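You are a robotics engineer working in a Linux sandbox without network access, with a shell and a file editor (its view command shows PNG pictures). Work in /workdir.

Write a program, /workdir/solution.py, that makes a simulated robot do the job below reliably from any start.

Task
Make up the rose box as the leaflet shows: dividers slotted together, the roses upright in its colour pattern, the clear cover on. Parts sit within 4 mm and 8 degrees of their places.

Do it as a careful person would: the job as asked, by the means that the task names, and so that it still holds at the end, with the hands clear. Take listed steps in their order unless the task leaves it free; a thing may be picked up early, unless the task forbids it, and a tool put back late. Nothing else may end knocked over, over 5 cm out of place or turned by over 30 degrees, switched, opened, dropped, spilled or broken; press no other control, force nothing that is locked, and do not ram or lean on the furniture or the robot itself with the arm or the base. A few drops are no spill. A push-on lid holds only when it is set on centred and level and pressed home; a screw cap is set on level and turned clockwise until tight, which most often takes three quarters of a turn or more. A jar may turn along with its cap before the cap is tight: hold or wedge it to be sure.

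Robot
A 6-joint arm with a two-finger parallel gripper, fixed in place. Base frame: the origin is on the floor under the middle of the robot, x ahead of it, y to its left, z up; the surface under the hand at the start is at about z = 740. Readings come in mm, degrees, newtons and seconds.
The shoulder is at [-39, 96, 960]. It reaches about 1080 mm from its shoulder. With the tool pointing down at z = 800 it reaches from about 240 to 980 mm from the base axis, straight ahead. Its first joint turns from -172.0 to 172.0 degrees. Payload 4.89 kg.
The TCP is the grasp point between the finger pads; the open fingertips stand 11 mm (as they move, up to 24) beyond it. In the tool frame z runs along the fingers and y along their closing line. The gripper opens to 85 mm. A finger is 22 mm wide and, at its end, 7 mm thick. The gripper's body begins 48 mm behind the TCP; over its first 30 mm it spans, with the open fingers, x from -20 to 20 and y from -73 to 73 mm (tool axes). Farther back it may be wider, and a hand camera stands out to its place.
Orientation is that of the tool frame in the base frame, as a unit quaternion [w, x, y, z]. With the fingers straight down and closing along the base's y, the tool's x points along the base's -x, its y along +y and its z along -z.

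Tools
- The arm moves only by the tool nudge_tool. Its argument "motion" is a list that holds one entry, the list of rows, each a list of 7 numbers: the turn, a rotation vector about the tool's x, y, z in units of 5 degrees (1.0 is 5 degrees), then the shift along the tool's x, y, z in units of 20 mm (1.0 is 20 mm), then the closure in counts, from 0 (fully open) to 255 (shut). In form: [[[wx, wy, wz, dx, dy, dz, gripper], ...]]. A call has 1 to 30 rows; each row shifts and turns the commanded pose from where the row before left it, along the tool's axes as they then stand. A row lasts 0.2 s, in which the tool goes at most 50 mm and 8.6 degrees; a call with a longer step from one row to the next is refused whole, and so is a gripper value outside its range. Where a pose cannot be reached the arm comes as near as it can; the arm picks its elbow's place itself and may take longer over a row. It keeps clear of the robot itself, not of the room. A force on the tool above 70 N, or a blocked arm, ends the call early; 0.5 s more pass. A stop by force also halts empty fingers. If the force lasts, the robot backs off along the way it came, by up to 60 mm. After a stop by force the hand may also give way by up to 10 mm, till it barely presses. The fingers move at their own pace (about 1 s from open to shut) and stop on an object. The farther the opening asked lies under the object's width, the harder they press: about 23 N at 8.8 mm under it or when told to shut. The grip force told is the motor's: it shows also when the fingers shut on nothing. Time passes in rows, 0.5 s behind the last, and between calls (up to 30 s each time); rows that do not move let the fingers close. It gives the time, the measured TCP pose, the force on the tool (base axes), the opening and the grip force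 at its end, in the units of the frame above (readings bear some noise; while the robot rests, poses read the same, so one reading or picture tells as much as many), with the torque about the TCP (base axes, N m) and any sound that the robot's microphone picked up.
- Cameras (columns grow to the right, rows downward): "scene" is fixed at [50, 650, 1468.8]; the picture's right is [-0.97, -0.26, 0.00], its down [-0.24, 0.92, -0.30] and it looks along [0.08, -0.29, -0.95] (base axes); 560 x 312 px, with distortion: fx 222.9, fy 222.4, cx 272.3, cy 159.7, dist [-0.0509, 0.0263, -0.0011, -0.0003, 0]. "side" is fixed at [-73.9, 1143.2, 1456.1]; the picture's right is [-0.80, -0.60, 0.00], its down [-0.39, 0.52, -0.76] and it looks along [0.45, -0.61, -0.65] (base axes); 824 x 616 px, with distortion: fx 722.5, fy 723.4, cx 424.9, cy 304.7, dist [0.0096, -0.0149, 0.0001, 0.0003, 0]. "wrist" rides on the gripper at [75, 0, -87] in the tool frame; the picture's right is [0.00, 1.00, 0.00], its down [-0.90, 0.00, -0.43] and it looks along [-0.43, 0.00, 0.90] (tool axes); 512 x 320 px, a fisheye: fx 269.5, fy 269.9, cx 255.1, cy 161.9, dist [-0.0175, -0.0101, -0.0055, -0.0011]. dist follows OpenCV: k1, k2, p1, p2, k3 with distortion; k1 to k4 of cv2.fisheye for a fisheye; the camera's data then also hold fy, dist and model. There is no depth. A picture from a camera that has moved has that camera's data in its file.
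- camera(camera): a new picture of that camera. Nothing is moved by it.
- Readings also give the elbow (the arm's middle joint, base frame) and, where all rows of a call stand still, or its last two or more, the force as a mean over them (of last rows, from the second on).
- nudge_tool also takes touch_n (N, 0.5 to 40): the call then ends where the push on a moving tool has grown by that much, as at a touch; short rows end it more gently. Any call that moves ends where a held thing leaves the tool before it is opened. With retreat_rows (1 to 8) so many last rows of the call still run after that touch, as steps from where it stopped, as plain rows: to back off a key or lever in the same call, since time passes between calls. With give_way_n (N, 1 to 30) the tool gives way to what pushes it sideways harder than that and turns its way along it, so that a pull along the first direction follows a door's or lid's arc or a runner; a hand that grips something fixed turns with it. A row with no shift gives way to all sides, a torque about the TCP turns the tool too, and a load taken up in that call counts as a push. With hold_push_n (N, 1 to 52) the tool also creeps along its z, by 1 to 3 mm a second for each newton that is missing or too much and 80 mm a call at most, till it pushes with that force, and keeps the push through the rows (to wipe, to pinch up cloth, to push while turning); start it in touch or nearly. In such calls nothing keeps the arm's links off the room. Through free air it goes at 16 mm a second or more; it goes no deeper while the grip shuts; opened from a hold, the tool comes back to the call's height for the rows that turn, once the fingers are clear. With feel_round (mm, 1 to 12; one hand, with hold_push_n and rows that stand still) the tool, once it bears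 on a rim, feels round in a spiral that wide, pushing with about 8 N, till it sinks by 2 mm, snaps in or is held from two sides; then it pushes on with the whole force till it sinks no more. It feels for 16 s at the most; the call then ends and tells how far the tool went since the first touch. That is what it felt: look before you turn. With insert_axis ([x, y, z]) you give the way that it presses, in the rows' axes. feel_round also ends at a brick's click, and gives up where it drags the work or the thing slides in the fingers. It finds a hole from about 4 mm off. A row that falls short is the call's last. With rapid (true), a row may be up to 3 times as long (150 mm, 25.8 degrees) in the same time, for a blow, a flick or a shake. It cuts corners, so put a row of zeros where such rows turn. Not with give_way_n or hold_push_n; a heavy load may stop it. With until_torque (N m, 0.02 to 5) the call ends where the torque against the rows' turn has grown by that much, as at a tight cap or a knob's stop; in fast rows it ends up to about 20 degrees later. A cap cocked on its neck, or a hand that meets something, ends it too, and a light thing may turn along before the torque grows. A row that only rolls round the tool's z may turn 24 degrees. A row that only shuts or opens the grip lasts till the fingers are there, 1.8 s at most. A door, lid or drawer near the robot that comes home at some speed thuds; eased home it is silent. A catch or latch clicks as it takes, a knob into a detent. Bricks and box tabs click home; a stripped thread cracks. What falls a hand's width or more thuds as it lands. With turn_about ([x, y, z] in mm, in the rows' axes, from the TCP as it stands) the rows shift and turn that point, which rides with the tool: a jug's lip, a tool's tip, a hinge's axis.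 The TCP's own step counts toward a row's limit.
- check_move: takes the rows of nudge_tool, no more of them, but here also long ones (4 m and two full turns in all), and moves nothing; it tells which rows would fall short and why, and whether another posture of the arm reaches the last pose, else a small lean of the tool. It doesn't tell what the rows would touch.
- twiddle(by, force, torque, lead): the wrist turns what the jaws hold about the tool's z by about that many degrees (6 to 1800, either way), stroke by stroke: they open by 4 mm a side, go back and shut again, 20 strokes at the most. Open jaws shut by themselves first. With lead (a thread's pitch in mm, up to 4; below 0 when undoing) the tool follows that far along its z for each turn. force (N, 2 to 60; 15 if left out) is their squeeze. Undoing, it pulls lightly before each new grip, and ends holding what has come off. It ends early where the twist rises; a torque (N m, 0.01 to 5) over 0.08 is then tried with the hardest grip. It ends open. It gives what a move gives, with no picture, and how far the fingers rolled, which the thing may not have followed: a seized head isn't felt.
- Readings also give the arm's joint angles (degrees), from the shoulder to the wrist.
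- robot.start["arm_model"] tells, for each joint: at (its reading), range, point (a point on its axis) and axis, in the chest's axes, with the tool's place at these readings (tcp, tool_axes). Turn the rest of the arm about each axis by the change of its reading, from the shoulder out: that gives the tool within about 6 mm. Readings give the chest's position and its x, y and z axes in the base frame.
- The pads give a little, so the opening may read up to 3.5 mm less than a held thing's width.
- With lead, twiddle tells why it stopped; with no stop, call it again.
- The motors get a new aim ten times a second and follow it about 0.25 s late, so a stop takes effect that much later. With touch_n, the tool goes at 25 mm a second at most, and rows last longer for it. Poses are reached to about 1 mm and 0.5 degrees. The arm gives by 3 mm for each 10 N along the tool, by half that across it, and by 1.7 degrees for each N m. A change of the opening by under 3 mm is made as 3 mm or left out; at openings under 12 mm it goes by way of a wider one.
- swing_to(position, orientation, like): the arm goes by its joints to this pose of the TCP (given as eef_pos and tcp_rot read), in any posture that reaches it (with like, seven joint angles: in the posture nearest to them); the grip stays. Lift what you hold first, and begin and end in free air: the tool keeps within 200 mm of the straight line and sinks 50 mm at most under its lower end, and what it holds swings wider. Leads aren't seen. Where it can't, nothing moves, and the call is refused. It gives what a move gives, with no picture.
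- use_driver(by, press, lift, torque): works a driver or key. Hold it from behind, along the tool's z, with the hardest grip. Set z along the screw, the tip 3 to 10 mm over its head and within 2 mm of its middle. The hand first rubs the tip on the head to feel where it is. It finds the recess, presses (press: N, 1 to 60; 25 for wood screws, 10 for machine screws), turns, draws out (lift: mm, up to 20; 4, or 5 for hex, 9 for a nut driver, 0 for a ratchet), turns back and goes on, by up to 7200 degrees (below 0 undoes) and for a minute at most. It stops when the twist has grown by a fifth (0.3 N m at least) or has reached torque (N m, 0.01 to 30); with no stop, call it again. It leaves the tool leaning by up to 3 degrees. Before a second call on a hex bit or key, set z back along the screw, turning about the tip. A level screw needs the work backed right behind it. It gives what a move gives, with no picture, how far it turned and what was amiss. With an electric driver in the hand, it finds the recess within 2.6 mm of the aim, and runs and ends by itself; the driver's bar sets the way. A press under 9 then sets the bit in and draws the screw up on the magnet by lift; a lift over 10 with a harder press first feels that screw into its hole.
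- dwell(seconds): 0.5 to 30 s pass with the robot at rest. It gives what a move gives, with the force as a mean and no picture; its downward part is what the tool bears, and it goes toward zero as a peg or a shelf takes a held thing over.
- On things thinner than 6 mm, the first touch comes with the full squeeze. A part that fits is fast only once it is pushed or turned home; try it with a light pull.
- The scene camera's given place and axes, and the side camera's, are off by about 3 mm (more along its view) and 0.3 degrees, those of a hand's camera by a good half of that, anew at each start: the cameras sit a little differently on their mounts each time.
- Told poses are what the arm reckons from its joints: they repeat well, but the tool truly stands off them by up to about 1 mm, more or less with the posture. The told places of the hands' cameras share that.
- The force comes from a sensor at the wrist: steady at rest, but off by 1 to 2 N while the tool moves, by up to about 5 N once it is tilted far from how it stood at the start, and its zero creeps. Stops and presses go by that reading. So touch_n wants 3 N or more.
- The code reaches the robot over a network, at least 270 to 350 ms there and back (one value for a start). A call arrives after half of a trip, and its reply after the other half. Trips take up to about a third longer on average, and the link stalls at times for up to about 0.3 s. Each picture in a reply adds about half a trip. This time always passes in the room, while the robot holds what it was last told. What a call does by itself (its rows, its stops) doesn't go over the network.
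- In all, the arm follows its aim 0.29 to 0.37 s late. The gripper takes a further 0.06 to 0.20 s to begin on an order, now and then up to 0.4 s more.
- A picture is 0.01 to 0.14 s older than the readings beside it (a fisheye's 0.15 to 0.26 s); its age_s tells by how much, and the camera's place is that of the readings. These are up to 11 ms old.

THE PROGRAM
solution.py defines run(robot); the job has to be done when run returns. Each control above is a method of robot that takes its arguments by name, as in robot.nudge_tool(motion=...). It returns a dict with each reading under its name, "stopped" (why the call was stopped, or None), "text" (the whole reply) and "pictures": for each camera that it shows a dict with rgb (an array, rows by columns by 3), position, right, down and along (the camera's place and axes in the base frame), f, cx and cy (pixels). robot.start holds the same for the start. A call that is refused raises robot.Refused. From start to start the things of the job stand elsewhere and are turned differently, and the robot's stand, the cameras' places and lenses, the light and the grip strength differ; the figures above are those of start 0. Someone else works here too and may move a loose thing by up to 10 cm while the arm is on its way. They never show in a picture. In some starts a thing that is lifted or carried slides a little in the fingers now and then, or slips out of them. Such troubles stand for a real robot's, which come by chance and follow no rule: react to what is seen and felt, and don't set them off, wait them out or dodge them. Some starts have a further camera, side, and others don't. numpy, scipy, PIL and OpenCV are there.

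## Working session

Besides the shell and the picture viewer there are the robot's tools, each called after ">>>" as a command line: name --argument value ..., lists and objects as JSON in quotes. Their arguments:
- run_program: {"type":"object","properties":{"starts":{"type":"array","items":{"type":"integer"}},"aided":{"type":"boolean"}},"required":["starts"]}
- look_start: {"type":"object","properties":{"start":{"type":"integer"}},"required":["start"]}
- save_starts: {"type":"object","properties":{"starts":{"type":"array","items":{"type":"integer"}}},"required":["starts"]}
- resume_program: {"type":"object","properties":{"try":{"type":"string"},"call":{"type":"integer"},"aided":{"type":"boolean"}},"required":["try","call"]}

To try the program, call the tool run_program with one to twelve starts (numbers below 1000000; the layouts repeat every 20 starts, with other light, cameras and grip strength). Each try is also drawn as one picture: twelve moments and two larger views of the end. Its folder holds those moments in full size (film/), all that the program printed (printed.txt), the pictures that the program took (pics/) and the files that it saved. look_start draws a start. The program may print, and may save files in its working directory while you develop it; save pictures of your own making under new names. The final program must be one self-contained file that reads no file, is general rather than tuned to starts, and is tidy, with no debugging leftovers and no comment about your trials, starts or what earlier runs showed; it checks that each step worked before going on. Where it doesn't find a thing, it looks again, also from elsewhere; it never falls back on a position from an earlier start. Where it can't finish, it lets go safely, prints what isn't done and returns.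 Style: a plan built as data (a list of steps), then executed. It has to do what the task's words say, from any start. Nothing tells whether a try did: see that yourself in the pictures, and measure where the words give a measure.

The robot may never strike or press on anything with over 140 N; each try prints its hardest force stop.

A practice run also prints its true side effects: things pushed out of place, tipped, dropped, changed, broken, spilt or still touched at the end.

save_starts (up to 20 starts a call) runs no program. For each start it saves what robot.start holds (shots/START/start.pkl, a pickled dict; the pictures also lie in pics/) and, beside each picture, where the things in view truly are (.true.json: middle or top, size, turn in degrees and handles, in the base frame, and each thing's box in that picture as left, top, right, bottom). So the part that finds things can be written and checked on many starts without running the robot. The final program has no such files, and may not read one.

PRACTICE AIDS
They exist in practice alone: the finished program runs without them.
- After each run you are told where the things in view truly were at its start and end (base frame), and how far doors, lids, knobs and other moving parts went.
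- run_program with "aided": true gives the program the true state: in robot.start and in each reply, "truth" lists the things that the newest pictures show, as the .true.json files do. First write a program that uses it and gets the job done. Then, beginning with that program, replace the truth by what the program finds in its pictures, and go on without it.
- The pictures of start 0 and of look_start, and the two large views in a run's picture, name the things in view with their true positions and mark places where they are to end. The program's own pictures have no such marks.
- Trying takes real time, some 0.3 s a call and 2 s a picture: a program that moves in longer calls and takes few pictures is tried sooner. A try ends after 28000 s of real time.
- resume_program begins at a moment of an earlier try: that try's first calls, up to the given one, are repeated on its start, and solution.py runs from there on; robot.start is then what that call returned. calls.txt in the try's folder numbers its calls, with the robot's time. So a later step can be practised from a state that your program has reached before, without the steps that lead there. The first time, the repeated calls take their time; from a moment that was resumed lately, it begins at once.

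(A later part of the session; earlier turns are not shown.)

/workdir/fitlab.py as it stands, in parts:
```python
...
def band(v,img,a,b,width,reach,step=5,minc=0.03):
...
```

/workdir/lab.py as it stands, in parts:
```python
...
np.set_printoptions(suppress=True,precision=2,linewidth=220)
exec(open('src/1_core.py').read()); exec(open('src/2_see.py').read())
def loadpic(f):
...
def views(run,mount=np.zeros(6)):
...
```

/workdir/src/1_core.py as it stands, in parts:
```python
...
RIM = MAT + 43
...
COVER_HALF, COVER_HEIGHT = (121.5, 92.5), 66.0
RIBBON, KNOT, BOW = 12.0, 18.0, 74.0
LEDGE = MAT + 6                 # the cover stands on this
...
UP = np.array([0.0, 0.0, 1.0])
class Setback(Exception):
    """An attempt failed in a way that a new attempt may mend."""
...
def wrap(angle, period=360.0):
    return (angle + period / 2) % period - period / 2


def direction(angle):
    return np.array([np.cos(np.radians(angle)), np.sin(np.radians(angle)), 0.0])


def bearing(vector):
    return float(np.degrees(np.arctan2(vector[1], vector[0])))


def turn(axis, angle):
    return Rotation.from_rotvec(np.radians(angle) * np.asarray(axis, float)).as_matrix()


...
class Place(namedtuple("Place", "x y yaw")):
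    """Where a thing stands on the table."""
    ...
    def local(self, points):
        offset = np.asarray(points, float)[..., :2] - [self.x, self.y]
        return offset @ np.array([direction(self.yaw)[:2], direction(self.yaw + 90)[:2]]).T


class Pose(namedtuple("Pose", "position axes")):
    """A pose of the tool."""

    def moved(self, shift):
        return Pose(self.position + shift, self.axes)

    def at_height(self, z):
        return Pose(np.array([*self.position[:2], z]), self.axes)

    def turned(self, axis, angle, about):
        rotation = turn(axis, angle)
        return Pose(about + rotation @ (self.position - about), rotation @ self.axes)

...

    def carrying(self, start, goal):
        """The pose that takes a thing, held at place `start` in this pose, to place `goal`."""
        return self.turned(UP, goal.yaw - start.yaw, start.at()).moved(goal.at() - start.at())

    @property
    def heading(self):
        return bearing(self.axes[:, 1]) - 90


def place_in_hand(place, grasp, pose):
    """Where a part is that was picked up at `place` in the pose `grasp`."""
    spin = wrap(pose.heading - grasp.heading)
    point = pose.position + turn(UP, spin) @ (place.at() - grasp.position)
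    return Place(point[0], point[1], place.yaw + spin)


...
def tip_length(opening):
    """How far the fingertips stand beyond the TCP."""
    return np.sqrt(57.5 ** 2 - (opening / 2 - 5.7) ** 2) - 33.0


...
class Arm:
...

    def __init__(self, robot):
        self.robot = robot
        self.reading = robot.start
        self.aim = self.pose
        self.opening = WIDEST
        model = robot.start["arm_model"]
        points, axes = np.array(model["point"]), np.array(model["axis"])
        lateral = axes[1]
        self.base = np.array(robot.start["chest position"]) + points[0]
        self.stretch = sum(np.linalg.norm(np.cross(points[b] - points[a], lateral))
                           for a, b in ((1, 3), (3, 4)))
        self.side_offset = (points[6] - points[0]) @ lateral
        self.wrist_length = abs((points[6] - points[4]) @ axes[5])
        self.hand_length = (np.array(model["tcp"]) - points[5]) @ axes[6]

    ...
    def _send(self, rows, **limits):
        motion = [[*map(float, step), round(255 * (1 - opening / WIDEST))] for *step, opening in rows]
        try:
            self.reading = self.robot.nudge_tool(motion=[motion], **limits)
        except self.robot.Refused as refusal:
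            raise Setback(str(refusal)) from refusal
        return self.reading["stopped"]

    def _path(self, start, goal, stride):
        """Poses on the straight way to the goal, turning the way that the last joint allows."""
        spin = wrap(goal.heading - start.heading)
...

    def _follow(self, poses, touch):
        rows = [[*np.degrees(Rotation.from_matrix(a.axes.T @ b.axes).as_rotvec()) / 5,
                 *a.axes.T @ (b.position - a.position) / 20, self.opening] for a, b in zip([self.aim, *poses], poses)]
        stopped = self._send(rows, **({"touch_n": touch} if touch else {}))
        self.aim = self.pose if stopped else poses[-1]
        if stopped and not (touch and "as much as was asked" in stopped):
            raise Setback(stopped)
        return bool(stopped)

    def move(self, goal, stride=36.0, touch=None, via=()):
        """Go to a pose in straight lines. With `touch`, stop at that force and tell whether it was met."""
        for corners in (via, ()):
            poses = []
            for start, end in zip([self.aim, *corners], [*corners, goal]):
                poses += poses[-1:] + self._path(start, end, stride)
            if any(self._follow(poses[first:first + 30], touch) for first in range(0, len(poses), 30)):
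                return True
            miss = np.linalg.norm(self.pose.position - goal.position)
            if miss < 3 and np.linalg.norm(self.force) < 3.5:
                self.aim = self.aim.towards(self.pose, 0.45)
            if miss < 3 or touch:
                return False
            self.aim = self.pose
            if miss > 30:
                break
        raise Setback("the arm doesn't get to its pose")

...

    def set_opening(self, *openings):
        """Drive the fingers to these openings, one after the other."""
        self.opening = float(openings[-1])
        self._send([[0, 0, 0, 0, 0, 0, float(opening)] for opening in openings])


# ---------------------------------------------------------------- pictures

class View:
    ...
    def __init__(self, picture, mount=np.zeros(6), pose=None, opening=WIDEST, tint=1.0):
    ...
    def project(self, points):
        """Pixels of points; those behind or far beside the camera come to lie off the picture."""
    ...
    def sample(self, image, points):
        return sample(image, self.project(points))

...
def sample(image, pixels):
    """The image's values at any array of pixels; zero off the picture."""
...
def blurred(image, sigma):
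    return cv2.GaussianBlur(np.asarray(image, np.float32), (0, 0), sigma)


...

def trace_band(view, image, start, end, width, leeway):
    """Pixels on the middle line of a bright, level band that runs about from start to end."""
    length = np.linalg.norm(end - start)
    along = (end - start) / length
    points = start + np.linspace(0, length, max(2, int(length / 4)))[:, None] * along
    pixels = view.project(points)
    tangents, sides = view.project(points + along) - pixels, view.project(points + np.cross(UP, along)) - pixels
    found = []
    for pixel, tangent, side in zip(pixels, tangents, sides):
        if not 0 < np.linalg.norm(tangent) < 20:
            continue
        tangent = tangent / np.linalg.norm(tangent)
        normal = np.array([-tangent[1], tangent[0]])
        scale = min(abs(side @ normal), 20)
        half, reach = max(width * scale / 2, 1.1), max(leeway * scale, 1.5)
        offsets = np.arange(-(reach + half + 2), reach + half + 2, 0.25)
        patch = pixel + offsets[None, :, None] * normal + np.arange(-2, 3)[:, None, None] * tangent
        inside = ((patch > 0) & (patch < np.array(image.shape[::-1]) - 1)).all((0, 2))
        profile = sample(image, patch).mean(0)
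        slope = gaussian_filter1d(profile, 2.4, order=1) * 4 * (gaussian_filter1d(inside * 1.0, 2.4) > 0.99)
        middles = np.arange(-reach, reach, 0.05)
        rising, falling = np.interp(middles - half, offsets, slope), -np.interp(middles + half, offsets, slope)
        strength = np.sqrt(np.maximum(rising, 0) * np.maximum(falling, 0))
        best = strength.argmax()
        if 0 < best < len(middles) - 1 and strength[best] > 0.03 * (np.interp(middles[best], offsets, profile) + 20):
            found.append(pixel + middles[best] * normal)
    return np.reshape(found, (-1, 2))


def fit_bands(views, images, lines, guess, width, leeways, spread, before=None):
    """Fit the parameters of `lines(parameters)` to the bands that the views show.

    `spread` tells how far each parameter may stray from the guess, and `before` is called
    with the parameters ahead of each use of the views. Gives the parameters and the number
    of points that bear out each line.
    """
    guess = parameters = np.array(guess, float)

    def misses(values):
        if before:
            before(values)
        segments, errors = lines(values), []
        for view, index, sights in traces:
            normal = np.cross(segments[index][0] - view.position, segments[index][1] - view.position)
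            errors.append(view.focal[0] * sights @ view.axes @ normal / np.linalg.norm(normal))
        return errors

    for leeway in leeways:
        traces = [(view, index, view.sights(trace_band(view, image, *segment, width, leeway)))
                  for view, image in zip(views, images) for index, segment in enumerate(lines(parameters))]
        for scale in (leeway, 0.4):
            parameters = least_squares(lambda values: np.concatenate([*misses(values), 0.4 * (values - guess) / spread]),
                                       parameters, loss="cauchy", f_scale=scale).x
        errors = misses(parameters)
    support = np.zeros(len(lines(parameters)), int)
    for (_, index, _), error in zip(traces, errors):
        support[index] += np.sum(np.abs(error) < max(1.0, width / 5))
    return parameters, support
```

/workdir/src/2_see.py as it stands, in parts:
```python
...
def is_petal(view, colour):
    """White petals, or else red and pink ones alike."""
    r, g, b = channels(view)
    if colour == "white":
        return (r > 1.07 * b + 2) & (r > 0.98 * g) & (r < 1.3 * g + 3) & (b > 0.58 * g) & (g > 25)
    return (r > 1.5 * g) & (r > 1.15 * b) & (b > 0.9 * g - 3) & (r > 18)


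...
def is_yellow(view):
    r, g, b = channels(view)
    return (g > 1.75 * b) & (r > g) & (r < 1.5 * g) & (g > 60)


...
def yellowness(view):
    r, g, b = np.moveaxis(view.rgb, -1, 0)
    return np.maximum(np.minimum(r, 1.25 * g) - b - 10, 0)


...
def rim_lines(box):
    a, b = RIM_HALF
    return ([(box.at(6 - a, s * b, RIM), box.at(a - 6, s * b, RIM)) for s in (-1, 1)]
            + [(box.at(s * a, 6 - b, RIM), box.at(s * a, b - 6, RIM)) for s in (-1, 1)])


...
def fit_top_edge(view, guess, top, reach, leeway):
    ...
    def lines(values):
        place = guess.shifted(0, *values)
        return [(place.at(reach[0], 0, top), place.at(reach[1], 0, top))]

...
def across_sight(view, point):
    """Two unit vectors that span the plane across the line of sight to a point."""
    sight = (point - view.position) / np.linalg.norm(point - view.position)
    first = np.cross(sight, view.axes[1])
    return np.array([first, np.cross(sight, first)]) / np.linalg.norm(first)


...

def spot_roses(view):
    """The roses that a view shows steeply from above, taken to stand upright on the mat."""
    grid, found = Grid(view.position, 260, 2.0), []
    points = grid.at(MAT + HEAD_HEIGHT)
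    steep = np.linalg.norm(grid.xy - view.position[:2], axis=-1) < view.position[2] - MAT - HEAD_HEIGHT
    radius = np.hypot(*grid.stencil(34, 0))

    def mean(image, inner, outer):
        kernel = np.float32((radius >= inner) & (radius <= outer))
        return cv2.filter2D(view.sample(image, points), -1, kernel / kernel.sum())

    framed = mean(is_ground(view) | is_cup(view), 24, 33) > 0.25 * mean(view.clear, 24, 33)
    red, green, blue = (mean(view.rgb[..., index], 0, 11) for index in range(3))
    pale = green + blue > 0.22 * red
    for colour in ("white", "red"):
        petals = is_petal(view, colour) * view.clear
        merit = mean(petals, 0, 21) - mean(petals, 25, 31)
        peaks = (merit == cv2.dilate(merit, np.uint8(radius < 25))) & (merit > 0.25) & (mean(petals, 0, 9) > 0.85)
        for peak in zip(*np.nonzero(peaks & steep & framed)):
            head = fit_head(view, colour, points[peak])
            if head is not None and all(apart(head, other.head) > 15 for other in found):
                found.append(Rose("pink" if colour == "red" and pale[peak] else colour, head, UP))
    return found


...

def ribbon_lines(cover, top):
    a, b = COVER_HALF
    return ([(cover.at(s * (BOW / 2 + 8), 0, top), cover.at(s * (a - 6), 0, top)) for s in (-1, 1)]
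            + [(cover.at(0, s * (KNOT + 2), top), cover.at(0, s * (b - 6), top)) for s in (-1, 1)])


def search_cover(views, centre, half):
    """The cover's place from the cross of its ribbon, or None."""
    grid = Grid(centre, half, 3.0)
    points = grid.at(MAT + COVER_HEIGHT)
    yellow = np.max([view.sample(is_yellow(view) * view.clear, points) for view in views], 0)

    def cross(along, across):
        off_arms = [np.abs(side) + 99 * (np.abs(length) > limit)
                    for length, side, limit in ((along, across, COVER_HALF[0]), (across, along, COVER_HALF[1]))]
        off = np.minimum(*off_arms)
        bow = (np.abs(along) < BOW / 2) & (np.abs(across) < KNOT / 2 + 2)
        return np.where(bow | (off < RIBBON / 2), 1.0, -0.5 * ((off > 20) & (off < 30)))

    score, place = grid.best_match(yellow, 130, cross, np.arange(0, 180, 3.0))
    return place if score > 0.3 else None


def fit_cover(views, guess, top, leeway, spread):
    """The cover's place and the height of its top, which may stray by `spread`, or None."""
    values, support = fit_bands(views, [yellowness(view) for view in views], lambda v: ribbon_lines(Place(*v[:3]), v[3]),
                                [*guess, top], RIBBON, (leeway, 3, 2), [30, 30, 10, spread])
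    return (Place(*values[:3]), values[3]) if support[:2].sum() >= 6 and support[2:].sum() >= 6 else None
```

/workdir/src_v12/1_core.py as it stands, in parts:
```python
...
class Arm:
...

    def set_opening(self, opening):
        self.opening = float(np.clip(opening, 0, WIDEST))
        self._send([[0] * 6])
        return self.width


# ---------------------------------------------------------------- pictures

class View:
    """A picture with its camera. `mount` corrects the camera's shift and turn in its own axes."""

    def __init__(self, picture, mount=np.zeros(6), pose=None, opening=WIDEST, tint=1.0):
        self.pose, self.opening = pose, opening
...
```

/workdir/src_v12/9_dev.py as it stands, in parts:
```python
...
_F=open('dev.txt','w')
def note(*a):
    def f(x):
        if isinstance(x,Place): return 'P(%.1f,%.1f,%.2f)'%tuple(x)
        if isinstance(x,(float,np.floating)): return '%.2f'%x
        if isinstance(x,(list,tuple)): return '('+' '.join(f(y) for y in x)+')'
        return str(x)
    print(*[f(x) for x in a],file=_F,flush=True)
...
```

View /workdir/v/cov.png

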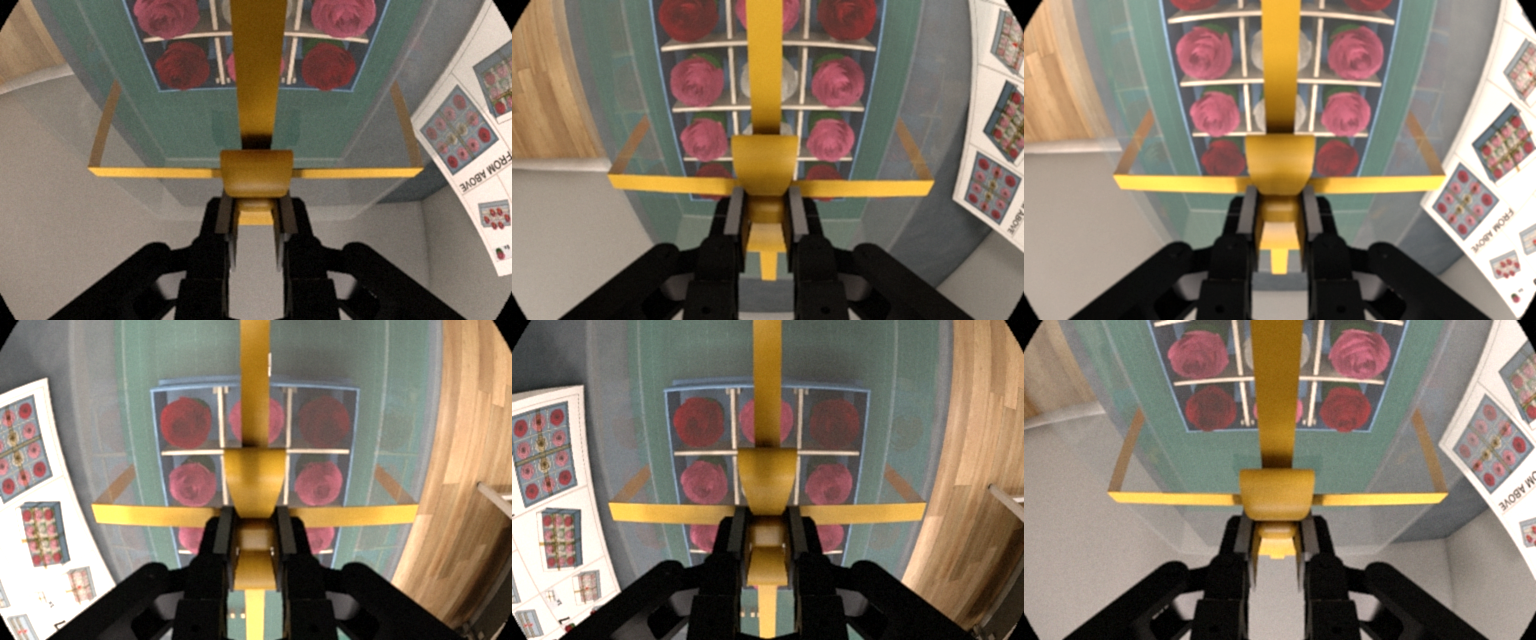

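```bash
cd /workdir && cp -r src src_v21 && python3 - <<'E'
import re
p='src/1_core.py'; s=open(p).read()

s=s.replace('''        return offset @ np.array([direction(self.yaw)[:2], direction(self.yaw + 90)[:2]]).T


class Pose(namedtuple("Pose", "position axes")):
    """A pose of the tool."""

    def moved(self, shift):
''','''        return offset @ np.array([direction(self.yaw)[:2], direction(self.yaw + 90)[:2]]).T

    def pose(self, z=0.0):
        return Pose(self.at(z=z), turn(UP, self.yaw))


class Pose(namedtuple("Pose", "position axes")):
    """A pose of the tool or of a part."""

    def at(self, points):
        return self.position + np.asarray(points, float) @ self.axes.T

    def moved(self, shift):
''')
s=s.replace('''    def carrying(self, start, goal):
        """The pose that takes a thing, held at place `start` in this pose, to place `goal`."""
        return self.turned(UP, goal.yaw - start.yaw, start.at()).moved(goal.at() - start.at())

    @property
    def heading(self):
        return bearing(self.axes[:, 1]) - 90


def place_in_hand(place, grasp, pose):
    """Where a part is that was picked up at `place` in the pose `grasp`."""
    spin = wrap(pose.heading - grasp.heading)
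    point = pose.position + turn(UP, spin) @ (place.at() - grasp.position)
    return Place(point[0], point[1], place.yaw + spin)
''','''    def varied(self, values):
        """The pose shifted along and turned about its own axes, by three values each."""
        return Pose(self.at(values[:3]), self.axes @ Rotation.from_rotvec(np.radians(values[3:])).as_matrix())

    def along_with(self, start, goal):
        """Where this pose gets when another, to which it is fixed, goes from `start` to `goal`."""
        rotation = goal.axes @ start.axes.T
        return Pose(goal.position + rotation @ (self.position - start.position), rotation @ self.axes)

    @property
    def heading(self):
        return bearing(self.axes[:, 1]) - 90

    @property
    def place(self):
        return Place(*self.position[:2], bearing(self.axes[:, 0]))
''')
s=s.replace('''    def __init__(self, robot):
        self.robot = robot
        self.reading = robot.start
''','''    def __init__(self, robot, still_holds):
        self.robot, self.still_holds = robot, still_holds
        self.reading = robot.start
''')
s=s.replace('''            raise Setback(str(refusal)) from refusal
        return self.reading["stopped"]
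''','''            raise Setback(str(refusal)) from refusal
        if self.reading["stopped"]:
            self.aim = self.pose
        return self.reading["stopped"]
''')
a=s.index('    def _follow(self'); b=s.index('    def move(self')
s=s[:a]+'''    def _follow(self, poses, touch):
        """Run through the poses, and tell whether a touch ended that."""
        alarms = 0
        while poses:
            batch = poses[:30]
            rows = [[*np.degrees(Rotation.from_matrix(a.axes.T @ b.axes).as_rotvec()) / 5,
                     *a.axes.T @ (b.position - a.position) / 20, self.opening] for a, b in zip([self.aim, *batch], batch)]
            stopped = self._send(rows, **({"touch_n": touch} if touch else {}))
            if not stopped:
                self.aim, poses = batch[-1], poses[30:]
            elif touch and "as much as was asked" in stopped:
                return True
            elif "left the tool" in stopped and alarms < 3 and self.still_holds():
                alarms += 1
                poses = poses[np.argmin([np.linalg.norm(pose.at(100 * np.eye(3)) - self.aim.at(100 * np.eye(3)))
                                         for pose in batch]):]
            else:
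                raise Setback(stopped.split(";")[0])
        return False

'''+s[b:]
s=s.replace('''            if any(self._follow(poses[first:first + 30], touch) for first in range(0, len(poses), 30)):
''','''            if self._follow(poses, touch):
''')
a=s.index('    def set_opening(self'); b=s.index('# ---------------------------------------------------------------- pictures')
s=s[:a]+'''    def set_opening(self, opening):
        self.opening = float(opening)
        self._send([[0, 0, 0, 0, 0, 0, self.opening]])

    def settle(self):
        """Wait until the fingers have come to rest on a soft thing."""
        for _ in range(4):
            if not self._send([[0, 0, 0, 0, 0, 0, self.opening]] * 6):
                return


'''+s[b:]

s=s.replace('''def trace_band(view, image, start, end, width, leeway):
    """Pixels on the middle line of a bright, level band that runs about from start to end."""
    length = np.linalg.norm(end - start)
    along = (end - start) / length
    points = start + np.linspace(0, length, max(2, int(length / 4)))[:, None] * along
    pixels = view.project(points)
    tangents, sides = view.project(points + along) - pixels, view.project(points + np.cross(UP, along)) - pixels
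    found = []
    for pixel, tangent, side in zip(pixels, tangents, sides):
''','''Band = namedtuple("Band", "start end normal", defaults=[UP])


def trace_band(view, image, band, width, leeway):
    """Pixels on the middle line of a bright band that runs about where `band` says."""
    length = np.linalg.norm(band.end - band.start)
    along = (band.end - band.start) / length
    points = np.linspace(band.start, band.end, max(2, int(length / 4)))
    pixels = view.project(points)
    tangents, sides = (view.project(points + step) - pixels for step in (along, np.cross(band.normal, along)))
    found = []
    for pixel, tangent, side in zip(pixels, tangents, sides):
''')
s=s.replace('''        half, reach = max(width * scale / 2, 1.1), max(leeway * scale, 1.5)
''','''        half, reach = max(width * scale / 2, 1.1), max(leeway * max(scale, 1.0), 1.5)
''')
s=s.replace("trace_band(view, image, *segment, width, leeway)","trace_band(view, image, segment, width, leeway)")
s=s.replace("normal = np.cross(segments[index][0] - view.position, segments[index][1] - view.position)","normal = np.cross(segments[index].start - view.position, segments[index].end - view.position)")
s+='''

def patches(block, spacing):
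    """The middles of small patches on the faces of a block, and their areas as vectors along the normals."""
    sizes = np.array([high - low for low, high in block], float)
    counts = np.maximum(np.round(sizes / spacing), 1).astype(int)
    middles = [low + (np.arange(count) + 0.5) * size / count for (low, _), size, count in zip(block, sizes, counts)]
    found = []
    for axis in range(3):
        area = np.prod(np.delete(sizes / counts, axis)) * np.eye(3)[axis]
        ranges = [np.unique(block[axis]) if index == axis else middles[index] for index in range(3)]
        points = np.stack(np.meshgrid(*ranges), -1).reshape(-1, 3)
        if area.any():
            found.append(np.stack([points, np.tile(area / len(ranges[axis]), (len(points), 1))], 1))
    return np.concatenate(found)


def agreement(views, votes, shape, positions, axes):
    """For each pose of a shape, the votes that its outline collects in the views, and the pixels that it covers."""
    points, areas = (np.einsum("nij,pj->npi", axes, shape[:, index]) for index in range(2))
    points, collected, covered = points + positions[:, None], 0.0, 0.0
    for view, vote in zip(views, votes):
        rays = points - view.position
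        pixels = view.focal[0] ** 2 * np.abs(np.sum(rays * areas, -1)) / np.linalg.norm(rays, axis=-1) ** 3
        found = view.sample(vote, points)
        collected, covered = collected + np.sum(pixels * found, 1), covered + np.sum(pixels * np.abs(found), 1)
    return collected, covered


def match_shape(views, votes, shape, guess, spread, rounds=14):
    """The pose near a guess at which a shape collects the most votes, with those votes and their share.

    The votes are pictures with 1 where the shape may be, -1 where it is not and 0 where nothing is known.
    """
    generator = np.random.default_rng(0)
    mean, covariance = np.zeros(6), np.diag(np.square(spread, dtype=float))
    for _ in range(rounds):
        tries = generator.multivariate_normal(mean, covariance, 400)
        collected, _ = agreement(views, votes, shape, guess.at(tries[:, :3]),
                                 guess.axes @ Rotation.from_rotvec(np.radians(tries[:, 3:])).as_matrix())
        best = tries[np.argsort(-collected)[:30]]
        covariance = 0.25 * covariance + 0.75 * (best - mean).T @ (best - mean) / len(best)
        mean = best.mean(0)
    pose = guess.varied(mean)
    collected, covered = agreement(views, votes, shape, pose.position[None], pose.axes[None])
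    return pose, collected[0], collected[0] / (covered[0] + 1)
'''
open(p,'w').write(s)

p='src/2_see.py'; s=open(p).read()
s=s.replace('''    return ([(box.at(6 - a, s * b, RIM), box.at(a - 6, s * b, RIM)) for s in (-1, 1)]
            + [(box.at(s * a, 6 - b, RIM), box.at(s * a, b - 6, RIM)) for s in (-1, 1)])''','''    return ([Band(box.at(6 - a, s * b, RIM), box.at(a - 6, s * b, RIM)) for s in (-1, 1)]
            + [Band(box.at(s * a, 6 - b, RIM), box.at(s * a, b - 6, RIM)) for s in (-1, 1)])''')
s=s.replace("return [(place.at(reach[0], 0, top), place.at(reach[1], 0, top))]","return [Band(place.at(reach[0], 0, top), place.at(reach[1], 0, top))]")
s=s.replace('''def spot_roses(view):''','''def shows_head(view, colour, point):
    """Whether a head of this colour fills the view about a point."""
    disc = np.array([radius * direction(angle)[:2] for radius in (4, 9, 13) for angle in range(0, 360, 15)])
    return view.sample(is_petal(view, colour), point + disc @ across_sight(view, point)).mean() > 0.8


def spot_roses(view):''')
a=s.index('def ribbon_lines(cover, top):'); b=s.index('def search_cover')
s=s[:a]+'''@cache
def ribbon_shape():
    """The yellow parts of the cover, from the middle of its top."""
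    (a, b), half, down = COVER_HALF, RIBBON / 2, (-COVER_HEIGHT, 0)
    blocks = [((-BOW / 2, BOW / 2), (-KNOT / 2, KNOT / 2), (0, BOW_HEIGHT))]
    for s in (-1, 1):
        blocks += [(sorted((s * BOW / 2, s * a)), (-half, half), (0, 0)), ((s * a, s * a), (-half, half), down),
                   ((-half, half), sorted((s * KNOT / 2, s * b)), (0, 0)), ((-half, half), (s * b, s * b), down)]
    return np.concatenate([patches(block, 6) for block in blocks])


def ribbon_bands(cover):
    """The ribbon's four arms on the top, then its four ends on the walls."""
    x, y, z = cover.axes.T
    arms = [(s * x, BOW / 2, COVER_HALF[0]) for s in (-1, 1)] + [(s * y, KNOT / 2, COVER_HALF[1]) for s in (-1, 1)]
    return ([Band(cover.position + way * (inner + 10), cover.position + way * (outer - 6), z) for way, inner, outer in arms]
            + [Band(cover.position + way * outer - 8 * z, cover.position + way * outer - (COVER_HEIGHT - 8) * z, way)
               for way, _, outer in arms])


'''+s[b:]
a=s.index('def fit_cover(')
s=s[:a]+'''def fit_cover(views, guess, spread):
    """The pose of the middle of the cover's top, up to about `spread` from a guess, or None."""
    votes = [blurred((2.0 * is_yellow(view) - 1) * view.clear, 1.5) for view in views]
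    rough, _, share = match_shape(views, votes, ribbon_shape(), guess, spread)
    values, support = fit_bands(views, [yellowness(view) for view in views], lambda v: ribbon_bands(rough.varied(v)),
                                np.zeros(6), RIBBON, (3, 2), [3, 3, 3, 2, 2, 2])
    note("   cover fit", share, values, support)
    return rough.varied(values) if share > 0.3 and min(support[:2].sum(), support[2:4].sum()) >= 6 else None
'''
open(p,'w').write(s)
p='src/1_core.py'; s=open(p).read()
s=s.replace("RIBBON, KNOT, BOW = 12.0, 18.0, 74.0","RIBBON, KNOT, BOW, BOW_HEIGHT = 12.0, 18.0, 74.0, 18.0")
open(p,'w').write(s)
s=open('lab.py').read()
if 'def note' not in s:
    s=s.replace("exec(open('src/1_core.py')","def note(*a): print(*a)\nexec(open('src/1_core.py')")
    open('lab.py','w').write(s)
E
cat > t30.py <<'E'
from lab import *
# in-hand rose check on recorded pictures
for run in ['013_start30','013_start25','013_start26','013_start47','013_start43','013_start21','013_start32','016_start47']:
    V=views(run) if run[:3]=='013' else [v for v in views(run)]
    out=[]
    for v in V:
        if 29<v.opening<41.5:
            pt=v.pose.at([0,0,tip_length(v.opening)-4])
            disc = np.array([r * direction(a)[:2] for r in (4, 9, 13) for a in range(0, 360, 15)])
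            sh=[v.sample(is_petal(v,c),pt+disc@across_sight(v,pt)).mean() for c in ('white','red')]
            out.append('%.2f/%.2f'%tuple(sh))
    print(run,*out)
E
python3 t30.py
```

```text
013_start30 1.00/0.00 1.00/0.00 0.00/1.00 0.00/1.00 0.00/1.00 0.00/1.00 0.00/1.00 0.00/1.00 0.00/1.00 0.00/1.00 0.00/1.00 0.00/1.00
013_start25 1.00/0.00 1.00/0.00 0.00/1.00 0.00/1.00 0.00/1.00 0.00/1.00 0.00/1.00 0.00/1.00 0.00/1.00 0.00/1.00 0.00/1.00 0.00/1.00
013_start26 1.00/0.00 1.00/0.00 0.00/1.00 0.00/1.00 0.00/1.00 0.00/1.00 0.00/1.00 0.00/1.00 0.00/0.99 0.00/1.00 0.00/1.00 0.00/1.00
013_start47 1.00/0.00 1.00/0.00 0.00/1.00 0.00/1.00 0.00/1.00 0.00/1.00 0.00/1.00 0.00/1.00 0.00/1.00 0.00/1.00 0.00/1.00 0.00/1.00
013_start43 1.00/0.00 1.00/0.00 0.00/1.00 0.00/1.00 0.00/1.00 0.00/1.00 0.00/1.00 0.00/1.00 0.00/1.00 0.00/1.00 0.00/1.00 0.00/1.00 0.00/1.00
013_start21 1.00/0.00 1.00/0.00 0.00/1.00 0.00/1.00 0.00/1.00 0.00/1.00 0.00/1.00 0.00/1.00 0.00/1.00 0.00/0.86 0.00/0.97 0.00/0.93 0.00/0.92
013_start32 1.00/0.00
016_start47 0.00/0.99 0.00/0.00 1.00/0.00 0.00/1.00 0.00/1.00 0.00/1.00 0.00/1.00 0.00/0.98 0.00/0.91
```

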